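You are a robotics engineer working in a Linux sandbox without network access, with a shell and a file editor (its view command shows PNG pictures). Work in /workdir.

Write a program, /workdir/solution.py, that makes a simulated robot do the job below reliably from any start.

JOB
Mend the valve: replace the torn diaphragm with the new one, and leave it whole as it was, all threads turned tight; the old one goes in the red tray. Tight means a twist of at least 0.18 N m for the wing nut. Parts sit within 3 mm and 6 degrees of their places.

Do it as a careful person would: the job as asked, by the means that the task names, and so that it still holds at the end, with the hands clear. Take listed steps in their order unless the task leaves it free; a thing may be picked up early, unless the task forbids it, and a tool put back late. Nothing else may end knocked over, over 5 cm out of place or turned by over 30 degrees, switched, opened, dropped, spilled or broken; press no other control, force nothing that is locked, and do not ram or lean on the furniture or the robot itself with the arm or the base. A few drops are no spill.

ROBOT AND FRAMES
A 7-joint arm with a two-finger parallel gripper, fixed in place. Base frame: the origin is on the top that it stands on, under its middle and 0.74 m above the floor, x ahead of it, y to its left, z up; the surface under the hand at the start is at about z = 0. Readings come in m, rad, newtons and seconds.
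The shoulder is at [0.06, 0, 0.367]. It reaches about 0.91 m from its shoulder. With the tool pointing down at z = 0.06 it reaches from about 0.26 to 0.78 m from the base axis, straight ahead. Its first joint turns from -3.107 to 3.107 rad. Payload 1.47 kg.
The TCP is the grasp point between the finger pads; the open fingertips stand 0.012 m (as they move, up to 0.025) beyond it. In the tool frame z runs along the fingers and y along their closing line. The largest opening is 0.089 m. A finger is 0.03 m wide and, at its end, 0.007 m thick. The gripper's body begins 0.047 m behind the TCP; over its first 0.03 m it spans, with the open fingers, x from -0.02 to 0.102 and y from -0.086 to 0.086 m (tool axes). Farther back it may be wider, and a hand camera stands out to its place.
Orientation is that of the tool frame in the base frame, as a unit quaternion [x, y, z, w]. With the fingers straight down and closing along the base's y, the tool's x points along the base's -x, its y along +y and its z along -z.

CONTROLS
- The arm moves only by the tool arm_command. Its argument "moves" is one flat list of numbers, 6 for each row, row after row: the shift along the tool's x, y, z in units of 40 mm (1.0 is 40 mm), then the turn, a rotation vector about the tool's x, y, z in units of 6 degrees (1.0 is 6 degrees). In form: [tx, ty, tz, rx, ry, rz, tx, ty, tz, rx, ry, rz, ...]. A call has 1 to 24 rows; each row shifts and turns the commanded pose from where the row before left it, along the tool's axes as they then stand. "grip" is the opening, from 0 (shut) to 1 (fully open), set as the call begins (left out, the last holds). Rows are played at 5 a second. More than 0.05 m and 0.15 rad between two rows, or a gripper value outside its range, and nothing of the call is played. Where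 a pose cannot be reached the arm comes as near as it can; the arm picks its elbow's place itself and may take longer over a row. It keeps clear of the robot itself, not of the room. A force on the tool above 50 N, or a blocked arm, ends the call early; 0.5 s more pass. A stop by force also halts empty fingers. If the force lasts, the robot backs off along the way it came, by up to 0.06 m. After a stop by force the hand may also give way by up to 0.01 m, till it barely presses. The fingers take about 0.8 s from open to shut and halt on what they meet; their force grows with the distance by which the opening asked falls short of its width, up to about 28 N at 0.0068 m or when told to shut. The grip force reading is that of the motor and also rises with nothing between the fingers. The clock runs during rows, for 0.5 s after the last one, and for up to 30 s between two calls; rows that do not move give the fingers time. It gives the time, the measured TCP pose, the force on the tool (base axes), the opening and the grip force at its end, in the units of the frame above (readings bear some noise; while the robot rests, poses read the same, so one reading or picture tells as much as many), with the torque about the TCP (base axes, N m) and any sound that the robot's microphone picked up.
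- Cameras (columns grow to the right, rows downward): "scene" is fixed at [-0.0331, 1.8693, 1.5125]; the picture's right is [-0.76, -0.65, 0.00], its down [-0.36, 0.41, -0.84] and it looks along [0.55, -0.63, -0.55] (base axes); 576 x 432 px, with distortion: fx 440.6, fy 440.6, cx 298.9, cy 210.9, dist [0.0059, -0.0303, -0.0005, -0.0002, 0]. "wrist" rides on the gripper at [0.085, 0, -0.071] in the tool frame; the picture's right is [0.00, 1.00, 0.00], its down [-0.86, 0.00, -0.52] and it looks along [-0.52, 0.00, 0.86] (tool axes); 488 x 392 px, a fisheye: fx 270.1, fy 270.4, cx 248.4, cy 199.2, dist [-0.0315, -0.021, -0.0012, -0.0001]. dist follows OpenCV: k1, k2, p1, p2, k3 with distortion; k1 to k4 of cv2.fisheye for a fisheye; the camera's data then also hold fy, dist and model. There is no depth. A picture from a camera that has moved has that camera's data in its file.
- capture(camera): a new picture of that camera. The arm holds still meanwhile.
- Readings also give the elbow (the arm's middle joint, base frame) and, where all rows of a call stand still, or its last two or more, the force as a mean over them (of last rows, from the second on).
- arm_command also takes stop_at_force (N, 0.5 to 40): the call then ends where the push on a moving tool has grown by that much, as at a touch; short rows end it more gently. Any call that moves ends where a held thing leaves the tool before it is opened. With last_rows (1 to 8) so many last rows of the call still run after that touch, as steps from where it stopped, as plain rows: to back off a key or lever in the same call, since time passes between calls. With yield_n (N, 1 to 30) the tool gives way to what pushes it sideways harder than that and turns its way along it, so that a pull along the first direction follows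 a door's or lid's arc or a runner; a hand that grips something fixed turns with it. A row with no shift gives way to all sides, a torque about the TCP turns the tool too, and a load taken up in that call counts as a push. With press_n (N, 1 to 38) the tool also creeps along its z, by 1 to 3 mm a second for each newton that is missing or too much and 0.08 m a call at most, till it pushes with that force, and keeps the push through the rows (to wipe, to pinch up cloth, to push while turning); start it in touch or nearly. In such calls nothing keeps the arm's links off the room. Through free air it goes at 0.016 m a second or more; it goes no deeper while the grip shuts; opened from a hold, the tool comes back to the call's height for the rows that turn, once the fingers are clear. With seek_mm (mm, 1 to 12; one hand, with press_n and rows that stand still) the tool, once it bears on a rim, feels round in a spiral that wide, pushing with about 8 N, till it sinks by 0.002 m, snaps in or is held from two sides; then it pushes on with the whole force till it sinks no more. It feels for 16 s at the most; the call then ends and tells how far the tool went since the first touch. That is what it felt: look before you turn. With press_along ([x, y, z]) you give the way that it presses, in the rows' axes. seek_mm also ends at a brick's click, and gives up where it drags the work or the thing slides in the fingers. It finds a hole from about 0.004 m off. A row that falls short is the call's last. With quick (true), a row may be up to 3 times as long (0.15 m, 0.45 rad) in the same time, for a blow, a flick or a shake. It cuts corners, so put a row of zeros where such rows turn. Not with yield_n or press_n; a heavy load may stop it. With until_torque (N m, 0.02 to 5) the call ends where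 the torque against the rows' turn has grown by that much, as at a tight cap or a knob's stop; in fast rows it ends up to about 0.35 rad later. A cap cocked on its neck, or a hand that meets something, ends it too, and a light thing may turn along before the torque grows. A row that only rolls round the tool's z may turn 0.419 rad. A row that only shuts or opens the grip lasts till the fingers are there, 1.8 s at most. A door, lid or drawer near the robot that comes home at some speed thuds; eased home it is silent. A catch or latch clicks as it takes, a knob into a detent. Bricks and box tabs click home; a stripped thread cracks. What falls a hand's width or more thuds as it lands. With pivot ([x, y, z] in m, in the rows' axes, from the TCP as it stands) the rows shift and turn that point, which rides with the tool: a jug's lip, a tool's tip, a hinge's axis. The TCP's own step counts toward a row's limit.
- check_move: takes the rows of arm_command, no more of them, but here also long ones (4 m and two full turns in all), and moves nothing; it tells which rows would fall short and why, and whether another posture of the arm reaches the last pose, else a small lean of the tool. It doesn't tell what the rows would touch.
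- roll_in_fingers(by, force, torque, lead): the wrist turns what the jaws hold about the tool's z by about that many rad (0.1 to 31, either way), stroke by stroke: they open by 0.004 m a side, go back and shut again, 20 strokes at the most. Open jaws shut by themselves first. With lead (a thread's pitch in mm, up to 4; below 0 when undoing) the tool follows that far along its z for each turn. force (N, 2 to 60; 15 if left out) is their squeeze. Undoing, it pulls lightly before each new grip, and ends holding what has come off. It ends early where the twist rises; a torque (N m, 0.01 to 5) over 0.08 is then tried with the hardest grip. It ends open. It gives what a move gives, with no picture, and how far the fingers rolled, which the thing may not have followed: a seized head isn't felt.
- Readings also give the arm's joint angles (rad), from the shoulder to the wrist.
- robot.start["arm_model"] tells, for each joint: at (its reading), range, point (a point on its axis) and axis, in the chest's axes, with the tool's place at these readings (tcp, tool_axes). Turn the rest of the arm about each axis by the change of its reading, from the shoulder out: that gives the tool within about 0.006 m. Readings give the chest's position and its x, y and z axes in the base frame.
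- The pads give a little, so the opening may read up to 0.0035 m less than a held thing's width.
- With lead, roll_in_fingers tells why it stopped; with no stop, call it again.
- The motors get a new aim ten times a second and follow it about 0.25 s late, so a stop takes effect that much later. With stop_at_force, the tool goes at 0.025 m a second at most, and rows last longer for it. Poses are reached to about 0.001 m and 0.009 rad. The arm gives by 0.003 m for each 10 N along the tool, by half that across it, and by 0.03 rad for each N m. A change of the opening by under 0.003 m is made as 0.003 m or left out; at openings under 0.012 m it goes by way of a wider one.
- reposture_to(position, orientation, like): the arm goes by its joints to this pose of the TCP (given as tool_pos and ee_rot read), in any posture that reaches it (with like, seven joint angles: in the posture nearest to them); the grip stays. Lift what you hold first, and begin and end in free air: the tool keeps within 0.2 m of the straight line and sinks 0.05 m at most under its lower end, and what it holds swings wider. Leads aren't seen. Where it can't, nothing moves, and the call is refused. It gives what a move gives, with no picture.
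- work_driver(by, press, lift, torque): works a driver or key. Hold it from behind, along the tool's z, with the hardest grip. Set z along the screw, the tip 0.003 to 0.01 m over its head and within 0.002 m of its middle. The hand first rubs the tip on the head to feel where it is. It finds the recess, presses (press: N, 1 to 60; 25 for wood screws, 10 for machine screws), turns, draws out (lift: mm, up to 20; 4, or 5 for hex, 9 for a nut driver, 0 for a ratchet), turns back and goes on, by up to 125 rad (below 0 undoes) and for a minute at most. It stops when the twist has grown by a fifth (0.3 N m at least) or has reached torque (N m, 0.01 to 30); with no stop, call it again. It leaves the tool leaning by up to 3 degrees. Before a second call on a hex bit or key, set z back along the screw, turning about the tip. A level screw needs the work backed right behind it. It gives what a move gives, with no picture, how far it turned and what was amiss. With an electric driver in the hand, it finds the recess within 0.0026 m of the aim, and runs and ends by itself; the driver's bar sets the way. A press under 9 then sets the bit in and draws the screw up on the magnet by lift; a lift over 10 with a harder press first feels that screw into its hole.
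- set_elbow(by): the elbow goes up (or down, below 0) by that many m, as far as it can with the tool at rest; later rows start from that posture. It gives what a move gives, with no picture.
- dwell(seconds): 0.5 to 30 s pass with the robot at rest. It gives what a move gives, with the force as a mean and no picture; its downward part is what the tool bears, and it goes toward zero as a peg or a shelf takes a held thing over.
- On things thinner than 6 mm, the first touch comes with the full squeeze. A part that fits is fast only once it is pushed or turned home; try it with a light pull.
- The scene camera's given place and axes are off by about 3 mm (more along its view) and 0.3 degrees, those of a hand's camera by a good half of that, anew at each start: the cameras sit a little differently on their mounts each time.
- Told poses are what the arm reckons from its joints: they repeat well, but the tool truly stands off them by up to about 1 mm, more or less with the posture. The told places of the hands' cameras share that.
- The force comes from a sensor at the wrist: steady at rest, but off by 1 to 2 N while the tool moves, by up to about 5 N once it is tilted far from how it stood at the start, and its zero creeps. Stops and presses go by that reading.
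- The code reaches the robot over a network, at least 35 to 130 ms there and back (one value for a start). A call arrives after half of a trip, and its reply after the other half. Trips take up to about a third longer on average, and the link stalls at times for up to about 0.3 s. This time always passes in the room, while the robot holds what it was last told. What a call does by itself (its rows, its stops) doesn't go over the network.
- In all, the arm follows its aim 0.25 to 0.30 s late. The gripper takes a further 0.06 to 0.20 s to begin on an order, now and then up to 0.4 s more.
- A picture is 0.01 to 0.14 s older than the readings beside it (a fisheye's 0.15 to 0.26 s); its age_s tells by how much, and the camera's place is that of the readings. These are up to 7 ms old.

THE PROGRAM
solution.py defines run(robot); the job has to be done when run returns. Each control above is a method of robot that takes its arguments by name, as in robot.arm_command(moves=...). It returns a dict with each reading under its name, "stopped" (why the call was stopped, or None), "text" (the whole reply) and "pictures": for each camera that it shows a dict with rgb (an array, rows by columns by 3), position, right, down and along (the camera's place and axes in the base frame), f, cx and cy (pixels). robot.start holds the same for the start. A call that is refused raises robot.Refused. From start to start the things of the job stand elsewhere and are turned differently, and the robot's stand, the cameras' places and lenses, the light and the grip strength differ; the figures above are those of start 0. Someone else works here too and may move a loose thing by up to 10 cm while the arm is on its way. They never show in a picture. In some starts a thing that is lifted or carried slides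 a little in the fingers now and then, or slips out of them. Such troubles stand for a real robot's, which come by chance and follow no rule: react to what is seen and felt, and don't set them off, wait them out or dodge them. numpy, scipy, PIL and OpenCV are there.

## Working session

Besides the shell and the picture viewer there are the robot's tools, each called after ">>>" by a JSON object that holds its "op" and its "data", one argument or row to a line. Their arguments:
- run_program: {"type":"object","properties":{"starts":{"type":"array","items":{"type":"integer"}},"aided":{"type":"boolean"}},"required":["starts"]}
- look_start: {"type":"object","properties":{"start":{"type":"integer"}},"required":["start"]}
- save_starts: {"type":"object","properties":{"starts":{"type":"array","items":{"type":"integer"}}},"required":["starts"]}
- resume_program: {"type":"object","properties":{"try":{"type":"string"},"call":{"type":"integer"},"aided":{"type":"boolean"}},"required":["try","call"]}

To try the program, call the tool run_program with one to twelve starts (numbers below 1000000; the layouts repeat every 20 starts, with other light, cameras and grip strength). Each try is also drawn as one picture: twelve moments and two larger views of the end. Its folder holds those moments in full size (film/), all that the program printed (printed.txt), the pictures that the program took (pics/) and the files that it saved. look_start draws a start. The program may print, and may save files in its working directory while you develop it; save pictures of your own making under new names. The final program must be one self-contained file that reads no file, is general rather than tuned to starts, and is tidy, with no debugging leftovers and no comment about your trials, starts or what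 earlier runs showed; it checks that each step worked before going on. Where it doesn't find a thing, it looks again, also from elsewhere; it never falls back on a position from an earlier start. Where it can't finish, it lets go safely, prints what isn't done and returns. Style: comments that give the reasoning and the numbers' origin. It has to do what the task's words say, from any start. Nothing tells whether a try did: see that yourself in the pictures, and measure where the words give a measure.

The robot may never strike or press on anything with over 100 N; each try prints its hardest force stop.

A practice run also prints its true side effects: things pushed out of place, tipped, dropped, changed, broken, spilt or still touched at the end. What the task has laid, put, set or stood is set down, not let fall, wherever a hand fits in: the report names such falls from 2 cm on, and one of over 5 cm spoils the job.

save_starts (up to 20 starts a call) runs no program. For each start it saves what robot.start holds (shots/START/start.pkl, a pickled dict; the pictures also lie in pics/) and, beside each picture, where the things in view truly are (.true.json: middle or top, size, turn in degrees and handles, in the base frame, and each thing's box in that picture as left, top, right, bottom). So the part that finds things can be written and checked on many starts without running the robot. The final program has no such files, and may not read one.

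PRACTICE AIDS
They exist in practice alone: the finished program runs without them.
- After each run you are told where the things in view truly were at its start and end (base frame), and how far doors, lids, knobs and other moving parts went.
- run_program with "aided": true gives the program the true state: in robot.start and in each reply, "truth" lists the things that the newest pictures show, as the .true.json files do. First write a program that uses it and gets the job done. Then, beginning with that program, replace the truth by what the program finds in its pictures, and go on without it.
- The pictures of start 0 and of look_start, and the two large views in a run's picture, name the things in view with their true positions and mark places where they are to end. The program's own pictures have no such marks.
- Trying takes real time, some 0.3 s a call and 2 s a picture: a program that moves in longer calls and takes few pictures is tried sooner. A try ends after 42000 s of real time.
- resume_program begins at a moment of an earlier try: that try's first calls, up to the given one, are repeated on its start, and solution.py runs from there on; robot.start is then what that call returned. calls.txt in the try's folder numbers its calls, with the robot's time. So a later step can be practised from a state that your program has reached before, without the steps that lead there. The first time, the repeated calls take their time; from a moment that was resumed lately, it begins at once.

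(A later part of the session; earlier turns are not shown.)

```bash
cd /workdir && cat src/e_scene.py
```

```text
# --------------------------------------------------------------------------
# What is where
# --------------------------------------------------------------------------

# The bench within the arm's reach, in cells of 4 mm.
CELL = 4 * MM
BENCH = np.stack(np.meshgrid(np.arange(0.04, 0.78, CELL), np.arange(-0.48, 0.42, CELL), [0.0], indexing='ij'), -1)[:, :, 0]


def clearance(mask):
    """Distance of each cell from the nearest one outside the mask, with specks of noise closed."""
    mask = cv2.morphologyEx(mask.astype(np.uint8), cv2.MORPH_CLOSE, np.ones((2, 2), np.uint8))
    return cv2.distanceTransform(np.pad(mask, 1), cv2.DIST_L2, 5)[1:-1, 1:-1] * CELL


def bench_map(views, paint, z=0.0):
    """The cells that show that paint at that height in any of the views."""
    cells = BENCH.reshape(-1, 3) + z * UP
    return np.any([view.plan(paint, cells) for view in views], axis=0).reshape(BENCH.shape[:2])


def blobs(view, paint, z):
    """Middles of the patches of one paint, largest first, taken to lie at that height."""
    _, _, stats, middles = cv2.connectedComponentsWithStats(view.painted(paint).astype(np.uint8))
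    order = [k for k in 1 + np.argsort(-stats[1:, cv2.CC_STAT_AREA]) if stats[k, cv2.CC_STAT_AREA] >= 12]
    points = view.on_level(middles[order], z)
    return points[view.shows(points) & (reach_of(points) < 0.8)] if order else points


def paint_share(view, solid, paint):
    """How much of a solid's outline in the picture is filled with that paint."""
    rim = solid.outline(view.eye, 2 * MM)[0]
    inner = solid.middle + 0.75 * (rim - solid.middle)
    inner = inner[view.shows(inner, 0.0)]
    return float(view.sample(view.project(inner), view.painted(paint)).mean()) if len(inner) else 0.0


def turns_of(period, step):
    return [about_z(angle) for angle in np.arange(0, max(period, 0.01) - 0.001, step)]


class Scene:
    """The valve, its parts and the free bench, as last seen."""

    def __init__(self):
        self.parts = make_parts()
        self.parts['new diaphragm'].where = 'lost'
        self.position, self.axes = None, np.eye(3)
        self.bare = None

    def set_valve(self, position, axes):
        self.position, self.axes = position, axes
        for part in self.having('valve'):
            part.position, part.axes = self.seat_of(part)

    def seat_of(self, part):
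        return self.position + self.axes @ part.seat, self.axes @ about_z(part.seat_yaw)

    def having(self, *places):
        return [part for part in self.parts.values() if part.where in places]

    def solids(self, *places, without=None):
        return [solid for part in self.having(*places) if part is not without for solid in part.shape]

    def all_but(self, part):
        """Every known solid except that part's."""
        body = placed(VALVE_BODY, self.axes, self.position) if self.position is not None else []
        return body + self.solids('valve', 'bench', 'hand', without=part)

    @property
    def valve_model(self):
        """The body with the large parts that are on it, in the valve's frame."""
        large = [part for part in self.having('valve') if part.radius > 20 * MM or part.name == 'cap']
        return VALVE_BODY + [s for part in large for s in placed(part.solids, about_z(part.seat_yaw), part.seat)]

    @property
    def top(self):
        return max([85 * MM] + [part.position[2] + part.height for part in self.having('valve', 'bench')])

    def search_valve(self, view, middles, radius):
        """Look for the valve round each of these places, at any turn."""
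        model, best = self.valve_model, (0.0, None, None)
        for middle in middles:
            for pose in likely_poses(view, model, at_height(middle, 0), radius, turns_of(2 * np.pi, 6 * DEG), 6):
                pose = fit_edges([view], model, *pose, reaches=(6, 4, 3, 2))
                best = max(best, (agreement(view, placed(model, pose[1], pose[0])), *pose), key=lambda b: b[0])
        if best[0] > VALVE_SEEN:
            self.set_valve(*best[1:])
        return best[0] > VALVE_SEEN

    def track_valve(self, view):
        """Follow the valve's body from its last place; False if it isn't there."""
        others = self.solids('valve', 'bench', 'hand')
        position, axes = fit_edges([view], VALVE_BODY, self.position, self.axes, others, reaches=(6, 3, 2, 2))
        if agreement(view, placed(VALVE_BODY, axes, position), others) < VALVE_SEEN:
            return False
        self.set_valve(position, axes)
        return True

    def calibrate(self, views, mount):
        """Fit the camera's seat together with the valve, which all the views must agree on."""
        nuts = [s for part in self.having('valve') if 'nut' in part.name for s in part.shape]
        self.set_valve(*fit_edges(views, self.valve_model, self.position, self.axes, nuts,
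                                  reaches=(8, 6, 4, 3, 2, 2), mount=mount))
        model = placed(self.valve_model, self.axes, self.position)
        return min(agreement(view, model, nuts) for view in views) > VALVE_SEEN

    def read_wings(self, nut, views):
        """Find which way the wings of a nut on the valve stand."""
        others = self.all_but(nut)
        angles = np.arange(-90, 90, 4) * DEG
        merit = [sum(agreement(view, placed(nut.solids[1:], self.axes @ about_z(angle), nut.position), others)
                     for view in views) for angle in angles]
        nut.seat_yaw = angles[np.argmax(cv2.blur(np.tile(merit, 3), (1, 3))[len(angles):-len(angles)])]
        self.set_valve(self.position, self.axes)

    def rate(self, view, part, position, axes, reaches=(4, 3, 2, 2)):
        """Fit a part that stands about there; returns how well it fits, and its pose."""
        others = self.all_but(part)
        position, axes = fit_edges([view], part.solids, position, axes, others,
                                   SHIFTS_AND_YAW if part.period else SHIFTS, reaches)
        shape = placed(part.solids, axes, position)
        merit = agreement(view, shape, others)
        if part.paint and paint_share(view, max(shape, key=lambda s: s.half[2]), part.paint) < 0.3:
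            merit = 0.0
        return merit, position, axes

    def track_part(self, view, part):
        """Follow a standing part from its last place; False if it isn't there."""
        merit, position, axes = self.rate(view, part, part.position, part.axes)
        if merit > PART_SEEN:
            part.position, part.axes = position, axes
        return merit > PART_SEEN

    def search_part(self, view, part, middles, radius):
        """Look for a standing part round each of these places."""
        best = (0.0, None, None)
        for middle in middles:
            for pose in likely_poses(view, part.solids, middle, radius, turns_of(part.period, 12 * DEG), 12):
                best = max(best, self.rate(view, part, *pose), key=lambda b: b[0])
        if best[0] > PART_SEEN:
            part.where, part.position, part.axes = 'bench', *best[1:]
        return best[0] > PART_SEEN

    def hand_fits(self, position, axes, opening, part):
        """Whether the hand at that pose stays 3 mm clear of everything known but that part."""
        points = np.vstack([solid.outline(UP, 4 * MM)[0] for solid in self.all_but(part)])
        for solid in placed(finger_solids(opening) + [HAND_BODY], axes, position):
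            if (np.abs((points - solid.middle) @ solid.axes) < solid.half + 3 * MM).all(1).any():
                return False
        return True

    def choose_spot(self, part):
        """Reserve a place on bare wood for a part: near the valve, with room all round for the fingers."""
        cells = BENCH.reshape(-1, 3)
        from_valve = np.linalg.norm(cells - self.position, axis=1)
        room = np.minimum(clearance(self.bare).ravel(), from_valve - 100 * MM)
        for other in self.parts.values():
            place = other.position if other.where == 'bench' else other.spot
            if other is not part and place is not None:
                margin = 70 * MM if other.name == 'new diaphragm' else other.radius
                room = np.minimum(room, np.linalg.norm(cells - at_height(place, 0), axis=1) - margin)
        # Between 0.3 and 0.58 m from the shoulder's axis the tool points down at any roll.
        usable = (room > part.radius + 12 * MM) & (abs(reach_of(cells) - 0.44) < 0.14)
        if not usable.any():
            raise Trouble(f'there is no free place for the {part.name}')
        wanted = min(part.radius + 48 * MM, 88 * MM)
        cost = from_valve + 14 * np.maximum(wanted - room, 0) + 0.3 * abs(reach_of(cells) - 0.44)
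        part.spot = cells[usable][np.argmin(cost[usable])]
```

```bash
cd /workdir && cat src/f_job.py; cat tmp/hooks.py; cat build.sh
```

```text
# --------------------------------------------------------------------------
# Looking and handling
# --------------------------------------------------------------------------

SURVEY_SPOTS = [(0.47, -0.08), (0.47, 0.10), (0.40, -0.20), (0.58, -0.08), (0.38, 0.05), (0.56, -0.24)]
SURVEY_HEIGHT = 0.34
HOVER = 42 * MM
PITCH = 0.8 * MM


def held_pose(part, position, axes):
    """The tool pose that brings a held part to that pose."""
    tool_axes = axes @ part.hold[1].T
    return position - tool_axes @ part.hold[0], tool_axes


def grip_pose(part, yaw, lean=0.0):
    """The tool pose that grips a standing part. A lean lowers one corner of the 30 mm wide fingertips."""
    axes = pointing_down(yaw, lean)
    tips = part.position + UP * (part.grip - 25 * MM + max(0.0, 15 * MM * abs(np.sin(lean)) - 2 * MM))
    return tips - 25 * MM * axes[:, 2], axes


def nearest_first(angles, wanted):
    return sorted(angles, key=lambda angle: abs(wrap(angle - wanted)))


class Handler:
    """Finds, takes, carries and sets down parts."""

    def __init__(self, robot):
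        self.arm, self.scene = Arm(robot), Scene()

    @property
    def held(self):
        return next(iter(self.scene.having('hand')), None)

    def look(self):
        view, part = self.arm.look(), self.held
        if part:
            part.position, part.axes = view.tool + view.tool_axes @ part.hold[0], view.tool_axes @ part.hold[1]
        return view

    def check_hold(self):
        part = self.held
        if part and self.arm.gap < part.width - max(3 * MM, 0.3 * part.width):
            part.where = 'lost'
            part.position = self.arm.position + self.arm.axes @ part.hold[0]
            raise Dropped(f'the {part.name} slipped out of the fingers')

    def go(self, position, axes=None, **options):
        """A move through free air. Pictures are up to 0.26 s old, so it ends with rows of rest."""
        for _ in range(2):
            stopped = self.arm.move(position, axes, **options)
            self.check_hold()
            if stopped:
                break
            if np.linalg.norm(self.arm.position - position) < 3 * MM:
                return
        raise Trouble(f'a move fell short ({stopped})')

    def travel(self, position, axes, **options):
        """Go up, across above everything that stands on the bench, and down."""
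        arm, part = self.arm, self.held
        level = self.scene.top + 12 * MM + max(part.grip if part else 0.0, 30 * MM)
        if np.linalg.norm((arm.aim - position)[:2]) < 4 * MM and np.abs(axes - arm.aim_axes).max() < 0.1:
            level = 0.0
        if arm.aim[2] < level - 2 * MM:
            self.go(at_height(arm.aim, level))
        if position[2] < level - 2 * MM:
            self.go(at_height(position, level), axes)
        self.go(position, axes, after=1, **options)

    def lower(self, position, force=3.0, step=1.5 * MM):
        """Go down till something is touched; returns whether it was. The stop comes 0.25 s late,
        so at 1.5 mm a row the push grows by about 6 N more."""
        stopped = self.arm.move(position, step=step, free=False, stop_at_force=force)
        self.check_hold()
        return bool(stopped)

    def look_down_on(self, point, height, yaw=None):
        """A picture with that point in its middle. The camera looks back at 31 degrees."""
        point = np.array(point, float)
        yaw = bearing(point) if yaw is None else yaw
        ahead = 0.6 * (height + 0.071 - point[2]) - 0.085
        position = at_height(point + about_z(yaw)[:, 0] * min(ahead, 0.04), height)
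        position += about_z(bearing(position))[:, 0] * (np.clip(reach_of(position), 0.27, 0.6) - reach_of(position))
        self.travel(position, pointing_down(yaw))
        return self.look()

    # ---- the valve

    def survey(self):
        """Find the valve, calibrate the camera on it, and share out the bare bench."""
        arm, scene = self.arm, self.scene
        self.go(at_height(arm.aim, max(arm.aim[2], SURVEY_HEIGHT)), opening=FULL_OPENING)
        arm.reposture(at_height(SURVEY_SPOTS[0], SURVEY_HEIGHT), pointing_down(0))
        views = []
        for spot in SURVEY_SPOTS:
            self.go(at_height(spot, SURVEY_HEIGHT), pointing_down(0), after=1)
            views.append(self.look())
            if scene.position is None:
                scene.search_valve(views[-1], blobs(views[-1], 'yellow', 114 * MM)[:2], 0)
            if scene.position is not None and len(views) > 1:
                break
        else:
            raise Trouble('the valve is not to be seen')
        self.calibrate()
        for view in views:
            view.remount(arm.mount)
        scene.bare = bench_map(views, 'wood')
        self.red = bench_map(views, 'red', 12 * MM)
        self.find_new_diaphragm(views)
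        for part in sorted(scene.having('valve'), key=lambda part: -part.radius):
            if part.name != 'torn diaphragm':
                scene.choose_spot(part)

    def calibrate(self):
        """Views from four sides show how the camera sits; two from farther back pin its roll."""
        arm, scene = self.arm, self.scene
        for _ in range(3):
            views, middle = [], scene.position
            for roll, back, height in ((-90, 60, 200), (-135, 10, 160), (-45, 10, 160), (45, 10, 160),
                                       (135, 10, 160), (90, 60, 200)):
                yaw = bearing(middle) + roll * DEG
                self.go(at_height(middle - back * MM * about_z(yaw)[:, 0], height * MM), pointing_down(yaw), after=2)
                views.append(self.look())
            if scene.calibrate(views, arm.mount):
                for nut in scene.having('valve'):
                    if 'nut' in nut.name:
                        scene.read_wings(nut, views)
                return
            arm.mount[:] = 0
            self.find_valve()
        raise Trouble('the views of the valve do not agree')

    def find_valve(self):
        """Look for the valve anew, as it may have been moved by up to 0.1 m."""
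        middle = self.scene.position
        for roll in (0, 90, -90):
            view = self.look_down_on(middle, 0.26, bearing(middle) + roll * DEG)
            if self.scene.search_valve(view, [middle], 0.11):
                return
        raise Trouble('the valve is not to be seen')

    def hover_at_valve(self, pose_of):
        """Go to a pose that depends on the valve's, and see the valve from there."""
        for _ in range(4):
            position, axes = pose_of()
            self.travel(position, axes)
            view = self.look()
            if not self.scene.track_valve(view):
                self.find_valve()
            elif np.linalg.norm(pose_of()[0] - position) < 5 * MM:
                return view
        raise Trouble('the valve does not stay in sight')

    # ---- loose parts

    def find_new_diaphragm(self, views):
        part = self.scene.parts['new diaphragm']
        return any(self.scene.search_part(view, part, [at_height(p, 4 * MM) for p in blobs(view, 'blue', 15 * MM)[:12]], 0)
                   for view in views)

    def find_part(self, part):
        """Look for a part round its last place."""
        middle = at_height(part.position, 4 * MM if 'diaphragm' in part.name else 0.0)
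        part.where = 'lost'
        for roll in (0, 70, -70):
            view = self.look_down_on(middle, 0.19, bearing(middle) + roll * DEG)
            if self.scene.search_part(view, part, [middle], 0.11):
                return
        raise Trouble(f'the {part.name} is not to be seen')

    def plan_grip(self, part):
        """Roll and lean with which the hand reaches a standing part and touches nothing else."""
        ahead = bearing(part.position)
        if part.period:
            yaws = [yaw_of(part.axes), yaw_of(part.axes) + np.pi]
        else:
            yaws = ahead + np.arange(-150, 151, 15) * DEG
        yaws = nearest_first(yaws, ahead if part.yaw is None else part.yaw)
        near = reach_of(part.position) < 0.27
        for lean in np.array([0, -15, -22, -30] if near else [0]) * DEG:
            for yaw in yaws:
                position, axes = grip_pose(part, yaw, lean)
                if abs(wrap(yaw - ahead)) > (100 if near else 168) * DEG:
                    continue
                if not self.scene.hand_fits(position, axes, part.opening, part):
                    continue
                if not near or self.arm.reaches((at_height(position, 0.15), axes), (position, axes)):
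                    return yaw, lean
        raise Trouble(f'the hand cannot get at the {part.name}')

    def close_on(self, part):
        """Shut the fingers; returns whether they hold the part. They centre it between them."""
        arm = self.arm
        arm.rest(5, 0.0)
        if abs(arm.gap - part.width) > (3.5 if 'diaphragm' in part.name else 1.5) * MM:
            arm.rest(3, part.opening)
            return False
        offset, turn = arm.axes.T @ (part.position - arm.position), arm.axes.T @ part.axes
        if part.name == 'bracket':
            turn = about_z(-wrap(yaw_of(turn), np.pi)) @ turn
        part.where, part.hold = 'hand', (offset * [1, 0, 1], turn)
        return True

    def take_from_bench(self, part):
        arm, scene = self.arm, self.scene
        for _ in range(6):
            if part.where == 'lost':
                self.find_part(part)
            yaw, lean = self.plan_grip(part)
            position, axes = grip_pose(part, yaw, lean)
            self.travel(position + HOVER * UP, axes, opening=part.opening)
            if not scene.track_part(self.look(), part):
                part.where = 'lost'
                continue
            if np.linalg.norm(grip_pose(part, yaw, lean)[0] - position) > 6 * MM:
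                continue
            if part.period:
                yaw += wrap(yaw_of(part.axes) - yaw, np.pi)
            position, axes = grip_pose(part, yaw, lean)
            self.go(position + (part.height + 27 * MM - part.grip) * UP, axes)
            if self.lower(position, 4.0, 2.5 * MM):
                self.go(arm.position + HOVER * UP)
                continue
            arm.settle(position, axes, 0.6 * MM)
            self.dev('at grip', part)
            if self.close_on(part):
                return
            self.go(arm.position + HOVER * UP)
        raise Trouble(f'the {part.name} could not be picked up')

    def valve_yaw(self, part):
        """The hand's roll over a part's seat: the coil, nuts and bracket set it, and the round
        parts are taken from the side, where both studs are in view."""
        along = yaw_of(self.scene.seat_of(part)[1]) if part.period else yaw_of(self.scene.axes) + np.pi / 2
        return nearest_first([along, along + np.pi], bearing(self.scene.position))[0]

    def take_from_valve(self, part):
        arm = self.arm
        for _ in range(4):
            def above():
                position, axes = grip_pose(part, self.valve_yaw(part))
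                return position + HOVER * UP, axes
            self.travel(*above(), opening=part.opening)
            self.hover_at_valve(above)
            position, axes = grip_pose(part, self.valve_yaw(part))
            self.go(position + (part.height + 27 * MM - part.grip) * UP, axes)
            if not self.lower(position, 4.0, 2.5 * MM):
                arm.settle(position, axes, 0.5 * MM)
                if self.close_on(part):
                    return
            self.go(arm.position + HOVER * UP)
        raise Trouble(f'the {part.name} could not be gripped')

    def lift_off(self, part):
        """Draw a held part straight up off the valve. The valve is loose and weighs 14.5 N."""
        arm = self.arm
        clear = self.scene.top - part.seat[2] + 4 * MM
        start = arm.position
        self.dev('gripped', part)
        arm.move(start + 6 * MM * UP, step=MM, free=False)
        self.dev('pulled', part)
        self.check_hold()
        self.go(start + max(clear, 12 * MM) * UP, step=4 * MM)
        self.dev('lifted', part)

    def let_go(self, part):
        arm = self.arm
        part.position, part.axes = arm.position + arm.axes @ part.hold[0], arm.axes @ part.hold[1]
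        part.axes, part.where = about_z(yaw_of(part.axes)), 'bench'
        arm.rest(4, part.opening)

    def set_down(self, part, spot, yaws):
        """Stand a held part on that spot, and see it stand there."""
        arm, scene = self.arm, self.scene
        for yaw in yaws:
            position, axes = held_pose(part, spot, about_z(yaw - yaw_of(part.hold[1].T)))
            if abs(wrap(yaw - bearing(spot))) < 160 * DEG and scene.hand_fits(position, axes, part.opening, part):
                break
        else:
            raise Trouble(f'the hand has no room to set the {part.name} down')
        self.travel(position + 12 * MM * UP, axes)
        self.dev('over spot', part)
        if not self.lower(position - 6 * MM * UP):
            raise Trouble(f'nothing is under the {part.name}')
        self.dev('touched', part)
        # The arm gives 0.3 mm a newton.
        arm.move(arm.aim + np.clip(arm.force[2] - 1.0, 0, 8) * 0.3 * MM * UP, free=False)
        self.let_go(part)
        part.position[2], part.yaw = spot[2], yaw
        self.go(arm.position + HOVER * UP, after=1)
        self.dev('released', part)
        if not scene.track_part(self.look(), part):
            part.where = 'lost'

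    def park(self, part):
        away = np.arctan2(*(part.spot - self.scene.position)[1::-1])
        ahead = bearing(part.spot)
        self.set_down(part, part.spot, nearest_first(ahead + np.arange(-150, 151, 15) * DEG, ahead + wrap(away - ahead) / 2))

    def discard(self, part):
        """Stand a part in the red tray, well inside its rim and as far out from the robot as that allows."""
        scene = self.scene
        cells = BENCH.reshape(-1, 3)
        for roll in (0, 40, -40):
            middle = cells[np.argmax(clearance(self.red))]
            view = self.look_down_on(middle, 0.22, roll * DEG)
            room = clearance(bench_map([view], 'red', 12 * MM)).ravel()
            if room.max() > 36 * MM:
                inside = cells[room > min(42 * MM, room.max() - 3 * MM)]
                spot = at_height(inside[np.argmin(np.linalg.norm(inside - scene.position, axis=1))], 4 * MM)
                return self.set_down(part, spot, nearest_first(np.arange(-90, 91, 15) * DEG, 0.0))
        raise Trouble('the red tray is not to be seen')

    # ---- fitting parts on the valve

    def seat_pose(self, part):
        """The tool pose that puts a held part in its seat."""
        position, axes = self.scene.seat_of(part)
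        if part.name in ('coil', 'bracket'):
            options = [axes @ about_z(turn) for turn in np.arange(0, 6.2, part.period)]
        else:
            lean = part.hold[1][2, 2] > -0.99
            yaw = bearing(position) if lean else self.valve_yaw(part)
            options = [about_z(yaw - yaw_of(part.hold[1].T))]
        return min((held_pose(part, position, axes) for axes in options),
                   key=lambda pose: abs(wrap(yaw_of(pose[1]) - bearing(position))))

    def insert(self, part, stop=0.0):
        """Lower a held part into its seat, feeling for the way in where it catches.
        stop is how far above the seat it is meant to come to rest."""
        arm, scene = self.arm, self.scene
        first_touch = part.entry

        def above():
            position, axes = self.seat_pose(part)
            return position + (max(scene.top - part.seat[2], first_touch) + 10 * MM) * UP, axes
        for attempt in range(4):
            self.hover_at_valve(above)
            position, axes = self.seat_pose(part)
            self.go(position + (first_touch + 3 * MM) * UP, axes, step=10 * MM)
            arm.settle(position + (first_touch + 3 * MM) * UP, axes, 0.3 * MM)
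            self.dev('aligned %s' % ((arm.position - position) * 1000), part)
            for _ in range(3):
                self.lower(position + (stop - 4 * MM) * UP)
                high = arm.position[2] - position[2] - stop + arm.force[2] * 0.0
                self.dev('lowered %s' % ((arm.position - position) * 1000), part)
                if high < 2.0 * MM:
                    return
                arm.press(6, seek_mm=3)
                self.check_hold()
                self.dev('sought %s %s' % ((arm.position - position) * 1000, arm.now['text'][:200]), part)
                if arm.position[2] - position[2] - stop < 2.0 * MM:
                    return
        raise Trouble(f'the {part.name} does not go into its place')

    def leave_on_valve(self, part):
        arm = self.arm
        arm.move(arm.aim + np.clip(arm.force[2] - 1.0, 0, 8) * 0.3 * MM * UP, free=False)
        self.let_go(part)
        part.where = 'valve'
        self.scene.set_valve(self.scene.position, self.scene.axes)
        self.go(arm.position + HOVER * UP, after=1)
        self.dev('left', part)

    # ---- wing nuts

    def stroke(self, nut, start, end, rise, **options):
        """With the hub held, roll from one heading to another, counted from the arm's bearing."""
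        arm = self.arm
        return arm.move(self.centre + rise * UP, pointing_down(bearing(self.centre) + end), free=False, **options)

    def regrip(self, nut, heading):
        """Open, roll back round the nut and take its hub again."""
        arm = self.arm
        # A grip beside the stud's axis shows as a side force; the arm gives 0.15 mm a newton.
        self.centre[:2] += np.clip(arm.force[:2] * 0.06 * MM, -0.5 * MM, 0.5 * MM)
        axes = pointing_down(bearing(self.centre) + heading)
        arm.rest(1, nut.opening)
        arm.move(arm.aim, axes, turn=0.4, after=1)
        arm.settle(self.centre, axes, 0.6 * MM)
        self.unloaded = arm.force
        arm.rest(4, 0.0)
        if abs(arm.gap - nut.width) > 2 * MM:
            raise Trouble(f'the {nut.name} is not between the fingers')

    def unscrew(self, nut):
        """Half turns anticlockwise, till a light pull lifts the nut."""
        arm = self.arm
        self.centre = grip_pose(nut, 0.0)[0]
        for count in range(1, 25):
            self.centre[2] += PITCH / 2
            self.stroke(nut, None, 90 * DEG, 0.0)
            self.dev('stroke %d %s' % (count, (arm.position - self.centre) * 1000), nut, False)
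            if count >= 12:
                start = arm.position[2]
                for _ in range(8):
                    arm.move(arm.aim + 1.0 * MM * UP, free=False, after=3)
                    self.dev('pull', nut, False)
                    if arm.force[2] - self.unloaded[2] < -2.5:
                        break
                    if arm.position[2] - start > 3 * MM:
                        nut.hold = nut.hold[0], about_z(18 * DEG) @ nut.hold[1]
                        return
                arm.move(self.centre, free=False)
            self.regrip(nut, -90 * DEG)
        raise Trouble(f'the {nut.name} does not come off')

    def screw_on(self, nut):
        """Half turns clockwise till the nut seats, then small turns till it is tight."""
        arm = self.arm
        self.centre = arm.position
        for count in range(1, 22):
            self.centre[2] -= PITCH / 2
            stopped = self.stroke(nut, None, -90 * DEG, 0.0, until_torque=0.1)
            self.dev('stroke %d %s' % (count, (arm.position - self.centre) * 1000), nut, False)
            if stopped or arm.twist > 0.1:
                break
            self.regrip(nut, 90 * DEG)
        else:
            raise Trouble(f'the {nut.name} does not run down')
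        for _ in range(14):
            arm.rest(4)
            self.dev('tighten', nut, False)
            if arm.twist > 0.235:
                break
            arm.move(arm.aim, about_z(-np.clip((0.25 - arm.twist) / 0.008, 3, 10) * DEG) @ arm.aim_axes, free=False)
        nut.seat_yaw = yaw_of(arm.axes) + 18 * DEG - yaw_of(self.scene.axes)

    def press_cap(self, cap):
        arm = self.arm
        top = cap.position + (12 * MM + 24.5 * MM) * UP
        self.go(top + 8 * MM * UP, opening=0.0, after=3)
        self.lower(top - 3 * MM * UP)
        self.dev('cap touch', cap, False)
        arm.press(30, 12)
        self.dev('cap press', cap, False)
        self.go(top + 8 * MM * UP)
        self.lower(top - 3 * MM * UP)
        self.dev('cap touch', cap, False)
        self.go(top + 40 * MM * UP)

    def dev(self, *a):
        pass


def run(robot):
    job = Handler(robot)
    parts = job.scene.parts
    order = ['cap', 'coil', 'first wing nut', 'second wing nut', 'bracket', 'bonnet', 'plunger']
    job.survey()
    for name in order + ['torn diaphragm']:
        part = parts[name]
        job.take_from_valve(part)
        if 'nut' in name:
            job.unscrew(part)
        job.lift_off(part)
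        job.discard(part) if 'torn' in name else job.park(part)
    for name in ['new diaphragm'] + order[::-1]:
        part = parts[name]
        job.take_from_bench(part)
        job.insert(part, 5 * MM if 'nut' in name else 1.5 * MM if name == 'cap' else 0.0)
        if 'nut' in name:
            job.screw_on(part)
        job.leave_on_valve(part)
    job.press_cap(parts['cap'])


# ---- dev hooks
import pickle, builtins, traceback
_f=open('log.txt','w')
np.set_printoptions(precision=2,suppress=True,linewidth=220)
def log(*a): builtins.print(*a,file=_f,flush=True)
_N=[0,0]; _H=[None]
_look=Arm.look
def _lk(self):
    v=_look(self); _N[0]+=1; _N[1]+=1; h=_H[0]
    sc=h.scene
    pickle.dump(dict(pic=v.picture,gap=v.gap,truth=self.now.get('truth'),mount=self.mount.copy(),valve=(sc.position,sc.axes),
        where=[f.name for f in traceback.extract_stack()[-6:-1]],
        parts={n:dict(where=p.where,position=p.position,axes=p.axes,hold=p.hold,seat_yaw=p.seat_yaw) for n,p in sc.parts.items()}),open('p%03d.pkl'%_N[0],'wb'))
    return v
Arm.look=_lk
_play=Arm.play
def _pl(self,rows,opening=None,**o):
    r=_play(self,rows,opening,**o); _N[1]+=1
    snd=[v for k,v in self.now.items() if 'sound' in k or 'hear' in k]
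    if snd or (r and 'as much as was asked' not in r): log('   !',self.now['time_s'],r,snd)
    return r
Arm.play=_pl
_init=Handler.__init__
def _in(self,robot): _init(self,robot); _H[0]=self
Handler.__init__=_in
_TN={'cap':'coil cap','coil':'solenoid coil','bracket':'clamp bracket','bonnet':'valve bonnet'}
def _truth(self,part):
    nm=_TN.get(part.name,'wing nut' if 'nut' in part.name else part.name)
    ts=[t for t in self.arm.now.get('truth') or [] if nm in t['name']]
    if not ts: return ''
    t=min(ts,key=lambda t:np.linalg.norm(np.array(t['centre'])-part.position))
    c=part.position+part.axes@[0.005*(part.name=='coil'),0,part.height/2]
    return 'true-est %s tilt %s yaw %.0f'%((np.array(t['centre'])-c)*1000,t['tilt'],np.degrees(wrap(t['yaw']*DEG-yaw_of(part.axes))))
def _dev(self,msg,part,pic=True):
    a=self.arm; l=a.now; tr=''
    if pic and l.get('truth') is not None and msg.split()[0] in PICS: self.look(); tr='p%d '%_N[0]+_truth(self,part)
    log('%6.1f c%d %s: %s | p %s yaw %.0f F %s Mz %s gap %.1f %s'%(l['time_s'],_N[1],part.name,msg,a.position*1000,np.degrees(yaw_of(a.axes)),l['force'],l['moment'][2],l['finger_gap']*1000,tr))
Handler.dev=_dev
PICS=('at','over','aligned','left')
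_tv=Scene.track_valve
def _tv2(self,view):
    p,y=self.position,yaw_of(self.axes); ok=_tv(self,view)
    log('   valve p%d'%_N[0],ok,(self.position-p)[:2]*1000,'%.2f'%np.degrees(wrap(yaw_of(self.axes)-y)),'agree %.2f'%agreement(view,placed(VALVE_BODY,self.axes,self.position),self.solids('valve','bench','hand')))
    return ok
Scene.track_valve=_tv2
_tp=Scene.track_part
def _tp2(self,view,part):
    p,y=part.position,yaw_of(part.axes); m=self.rate(view,part,part.position,part.axes)[0]; ok=_tp(self,view,part)
    log('   part p%d'%_N[0],part.name,ok,(part.position-p)[:2]*1000,'%.1f'%np.degrees(wrap(yaw_of(part.axes)-y)),'merit %.2f'%m,_truth(_H[0],part))
    return ok
Scene.track_part=_tp2
_run=run
def run(robot):
    try: _run(robot); log('END')
    except Exception: log(traceback.format_exc()); print('FAILED')
#!/bin/bash
cd /workdir
if [ "$1" = final ]; then cat src/*.py > solution.py; else cat src/*.py tmp/hooks.py > solution.py; fi
python3 -c "import ast;ast.parse(open('solution.py').read())"
```

```bash
cd /workdir/runs && for s in 1 2 4 7; do echo "=== $s"; grep -v stroke 018_start$s/log.txt | tail -22 | cut -c1-230; done
```

```text
=== 1
  File "solution.py", line 1256, in run
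    try: _run(robot); log('END')
         ~~~~^^^^^^^
  File "solution.py", line 1192, in run
    job.discard(part) if 'torn' in name else job.park(part)
                                             ~~~~~~~~^^^^^^
  File "solution.py", line 1033, in park
    self.set_down(part, part.spot, nearest_first(ahead + np.arange(-150, 151, 15) * DEG, ahead + wrap(away - ahead) / 2))
    ~~~~~~~~~~~~~^^^^^^^^^^^^^^^^^^^^^^^^^^^^^^^^^^^^^^^^^^^^^^^^^^^^^^^^^^^^^^^^^^^^^^^^^^^^^^^^^^^^^^^^^^^^^^^^^^^^^^^^
  File "solution.py", line 1016, in set_down
    self.travel(position + 12 * MM * UP, axes)
    ~~~~~~~~~~~^^^^^^^^^^^^^^^^^^^^^^^^^^^^^^^
  File "solution.py", line 803, in travel
    self.go(position, axes, after=1, **options)
    ~~~~~~~^^^^^^^^^^^^^^^^^^^^^^^^^^^^^^^^^^^^
  File "solution.py", line 786, in go
    self.check_hold()
    ~~~~~~~~~~~~~~~^^
  File "solution.py", line 780, in check_hold
    raise Dropped(f'the {part.name} slipped out of the fingers')
<run_path>.Dropped: the second wing nut slipped out of the fingers

=== 2
  File "solution.py", line 1256, in run
    try: _run(robot); log('END')
         ~~~~^^^^^^^
  File "solution.py", line 1196, in run
    job.insert(part, 5 * MM if 'nut' in name else 1.5 * MM if name == 'cap' else 0.0)
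    ~~~~~~~~~~^^^^^^^^^^^^^^^^^^^^^^^^^^^^^^^^^^^^^^^^^^^^^^^^^^^^^^^^^^^^^^^^^^^^^^^
  File "solution.py", line 1073, in insert
    self.hover_at_valve(above)
    ~~~~~~~~~~~~~~~~~~~^^^^^^^
  File "solution.py", line 881, in hover_at_valve
    self.travel(position, axes)
    ~~~~~~~~~~~^^^^^^^^^^^^^^^^
  File "solution.py", line 800, in travel
    self.go(at_height(arm.aim, level))
    ~~~~~~~^^^^^^^^^^^^^^^^^^^^^^^^^^^
  File "solution.py", line 786, in go
    self.check_hold()
    ~~~~~~~~~~~~~~~^^
  File "solution.py", line 780, in check_hold
    raise Dropped(f'the {part.name} slipped out of the fingers')
<run_path>.Dropped: the bracket slipped out of the fingers

=== 4
 560.8 c300 torn diaphragm: over spot | p [ 271.3 -191.7   49.6] yaw -0 F [0.0, 0.0, -0.2] Mz 0.02 gap 8.2 p32 true-est [ 0.72 -0.17 -0.01] tilt 1 yaw -10
 563.7 c301 torn diaphragm: touched | p [ 271.8 -191.9   37.3] yaw -0 F [0.1, 0.3, -0.1] Mz 0.01 gap 8.2 
 567.7 c304 torn diaphragm: released | p [ 271.9 -192.    79.1] yaw -0 F [-0.2, -0.2, -0.3] Mz 0.01 gap 33.9 
   part p33 torn diaphragm False [0. 0.] 0.0 merit 0.11 true-est [ 0.92 10.2   0.  ] tilt 0 yaw -12
   ! 572.5 stopped in row 3: the arm was blocked (arm near the robot's body); the commanded pose is now the measured one []
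Traceback (most recent call last):
  File "solution.py", line 1256, in run
    try: _run(robot); log('END')
         ~~~~^^^^^^^
  File "solution.py", line 1195, in run
    job.take_from_bench(part)
    ~~~~~~~~~~~~~~~~~~~^^^^^^
  File "solution.py", line 946, in take_from_bench
    self.travel(position + HOVER * UP, axes, opening=part.opening)
    ~~~~~~~~~~~^^^^^^^^^^^^^^^^^^^^^^^^^^^^^^^^^^^^^^^^^^^^^^^^^^^
  File "solution.py", line 803, in travel
    self.go(position, axes, after=1, **options)
    ~~~~~~~^^^^^^^^^^^^^^^^^^^^^^^^^^^^^^^^^^^^
  File "solution.py", line 791, in go
    raise Trouble(f'a move fell short ({stopped})')
<run_path>.Trouble: a move fell short (stopped in row 3: the arm was blocked (arm near the robot's body); the commanded pose is now the measured one)

=== 7
  File "solution.py", line 1256, in run
    try: _run(robot); log('END')
         ~~~~^^^^^^^
  File "solution.py", line 1192, in run
    job.discard(part) if 'torn' in name else job.park(part)
                                             ~~~~~~~~^^^^^^
  File "solution.py", line 1033, in park
    self.set_down(part, part.spot, nearest_first(ahead + np.arange(-150, 151, 15) * DEG, ahead + wrap(away - ahead) / 2))
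    ~~~~~~~~~~~~~^^^^^^^^^^^^^^^^^^^^^^^^^^^^^^^^^^^^^^^^^^^^^^^^^^^^^^^^^^^^^^^^^^^^^^^^^^^^^^^^^^^^^^^^^^^^^^^^^^^^^^^^
  File "solution.py", line 1016, in set_down
    self.travel(position + 12 * MM * UP, axes)
    ~~~~~~~~~~~^^^^^^^^^^^^^^^^^^^^^^^^^^^^^^^
  File "solution.py", line 802, in travel
    self.go(at_height(position, level), axes)
    ~~~~~~~^^^^^^^^^^^^^^^^^^^^^^^^^^^^^^^^^^
  File "solution.py", line 786, in go
    self.check_hold()
    ~~~~~~~~~~~~~~~^^
  File "solution.py", line 780, in check_hold
    raise Dropped(f'the {part.name} slipped out of the fingers')
<run_path>.Dropped: the cap slipped out of the fingers
```

```bash
cd /workdir/runs && for s in 1 2 7; do echo "=== $s"; grep -v stroke 018_start$s/log.txt | grep -B14 Traceback | cut -c1-230; tail -8 018_start$s/calls.txt | cut -c1-300; cat 018_start$s/printed.txt | tail -20; done; ls 018_start1
```

```text
=== 1
 252.9 c134 first wing nut: over spot | p [591.1 -43.3  38.5] yaw 11 F [0.1, 0.1, 0.3] Mz -0.01 gap 11.6 p16 true-est [ 0.1  -0.43  1.05] tilt 0 yaw -0
 255.8 c135 first wing nut: touched | p [591.  -43.3  26. ] yaw 11 F [0.0, 0.1, 0.8] Mz -0.01 gap 11.6 
 259.5 c138 first wing nut: released | p [589.8 -42.3  67.7] yaw 11 F [0.2, 0.1, 0.3] Mz -0.01 gap 36.0 
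   part p17 first wing nut True [0.85 0.18] 0.0 merit 0.70 true-est [ 0.19 -0.66 -0.39] tilt 0 yaw -0
   valve p18 True [-1.14 -0.34] 0.06 agree 0.83
 403.0 c205 second wing nut: pull | p [ 435.4 -118.   106.1] yaw 73 F [0.9, -0.5, -1.3] Mz -0.01 gap 11.6 
 404.4 c206 second wing nut: pull | p [ 435.4 -118.   106.1] yaw 73 F [1.3, -0.5, -4.2] Mz -0.02 gap 11.6 
 417.1 c212 second wing nut: pull | p [ 435.2 -118.1  107.3] yaw 72 F [0.0, 0.0, 0.2] Mz -0.01 gap 11.6 
 418.5 c213 second wing nut: pull | p [ 435.3 -118.1  108.1] yaw 72 F [0.0, 0.0, 0.4] Mz -0.01 gap 11.6 
 419.9 c214 second wing nut: pull | p [ 435.4 -118.1  109.1] yaw 72 F [0.2, -0.1, 0.3] Mz -0.01 gap 11.6 
 419.9 c214 second wing nut: gripped | p [ 435.4 -118.1  109.1] yaw 72 F [0.2, -0.1, 0.3] Mz -0.01 gap 11.6 
 421.5 c215 second wing nut: pulled | p [ 434.7 -117.6  113.9] yaw 72 F [0.2, 0.1, 0.2] Mz -0.01 gap 11.6 
 423.9 c216 second wing nut: lifted | p [ 434.8 -117.7  150.6] yaw 72 F [0.0, 0.1, 0.2] Mz -0.01 gap 11.6 
   ! 428.8 stopped in row 5: the held thing left the tool; the commanded pose is now the measured one []
Traceback (most recent call last):
213 417.1 s arm_command
214 418.5 s arm_command
215 419.9 s arm_command
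216 421.5 s arm_command
217 423.9 s arm_command
218 424.7 s arm_command
219 427.1 s arm_command
220 428.8 s arm_command
FAILED
=== 2
 600.0 c332 plunger: at grip | p [582.5 -44.8  39.8] yaw -5 F [-0.2, -0.5, -0.5] Mz 0.0 gap 31.2 p40 true-est [0.01 0.54 0.  ] tilt 0 yaw -0
   valve p41 True [ 0.09 -0.2 ] -0.06 agree 0.78
 608.8 c339 plunger: aligned [ 0.27 -0.03 10.3 ] | p [435.1 -11.7 105.2] yaw -83 F [-0.4, -0.5, -0.4] Mz 0.0 gap 8.1 p42 true-est [ 0.41 -0.8  -0.59] tilt 1 yaw -0
 611.5 c340 plunger: lowered [ 0.37  0.37 -0.9 ] | p [435.2 -11.3  94. ] yaw -83 F [-0.2, -0.4, 0.0] Mz 0.0 gap 8.1 
 615.4 c344 plunger: left | p [435.  -10.6 136.2] yaw -83 F [-0.2, -0.6, -0.5] Mz -0.01 gap 31.6 p43 true-est [ 0.4  -0.71  0.  ] tilt 0 yaw -0
   part p44 bonnet True [ 0.01 -0.1 ] 0.0 merit 0.69 true-est [-0.42 -0.04  0.  ] tilt 0 yaw 4
 625.2 c350 bonnet: at grip | p [348.5 131.9  67. ] yaw 69 F [-0.4, -0.3, -0.4] Mz 0.0 gap 37.6 p45 true-est [-0.42 -0.04  0.  ] tilt 0 yaw 4
   valve p46 True [-0.01 -0.06] -0.04 agree 0.80
 636.4 c358 bonnet: aligned [-0.2 -0.1 42.8] | p [434.4 -12.3 154.8] yaw -83 F [-0.5, -0.4, -0.9] Mz -0.01 gap 14.8 p47 true-est [ 0.1  -0.61  0.28] tilt 0 yaw 8
 643.8 c360 bonnet: lowered [0.3 0.5 0. ] | p [434.9 -11.7 112. ] yaw -83 F [-0.5, -0.7, -0.1] Mz -0.01 gap 14.8 
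 647.7 c364 bonnet: left | p [434.5 -11.1 153.8] yaw -83 F [-0.4, -0.4, -0.6] Mz -0.01 gap 37.6 p48 true-est [0.41 0.34 0.  ] tilt 0 yaw 12
   part p49 bracket True [ 0.03 -0.51] -0.2 merit 0.92 true-est [-0.28  0.91  0.15] tilt 0 yaw 0
 655.6 c370 bracket: at grip | p [472.5 172.5  26.1] yaw 53 F [-0.3, -0.3, -0.4] Mz 0.0 gap 53.6 p50 true-est [-0.28  0.91  0.15] tilt 0 yaw 0
   ! 659.1 stopped in row 5: the held thing left the tool; the commanded pose is now the measured one []
Traceback (most recent call last):
367 651.8 s arm_command
368 653.3 s arm_command
369 653.4 s capture
370 654.4 s arm_command
371 655.6 s arm_command
372 655.7 s capture
373 657.8 s arm_command
374 659.1 s arm_command
FAILED
=== 7
   valve p9 True [-0.45  0.39] 0.06 agree 0.74
  38.4 c23 cap: gripped | p [355.1 -63.8 132.5] yaw -31 F [-0.8, -0.8, 0.2] Mz 0.0 gap 23.9 
   ! 40.4 None ['pop']
  40.4 c24 cap: pulled | p [355.2 -63.7 139.4] yaw -31 F [-0.3, 0.1, 0.0] Mz -0.01 gap 23.9 
  41.4 c25 cap: lifted | p [355.3 -63.6 144.6] yaw -31 F [0.1, 0.0, 0.0] Mz 0.0 gap 23.9 
   ! 44.6 stopped in row 9: the held thing left the tool; the commanded pose is now the measured one ['thud']
Traceback (most recent call last):
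21 33.6 s capture
22 34.6 s arm_command
23 36.2 s arm_command
24 38.4 s arm_command
25 40.4 s arm_command
26 41.4 s arm_command
27 42.1 s arm_command
28 44.6 s arm_command
FAILED
calls.txt
film
film.png
log.txt
p001.pkl
p002.pkl
p003.pkl
p004.pkl
p005.pkl
p006.pkl
p007.pkl
p008.pkl
p009.pkl
p010.pkl
p011.pkl
p012.pkl
p013.pkl
p014.pkl
p015.pkl
p016.pkl
p017.pkl
p018.pkl
pics
printed.txt
solution.py
```

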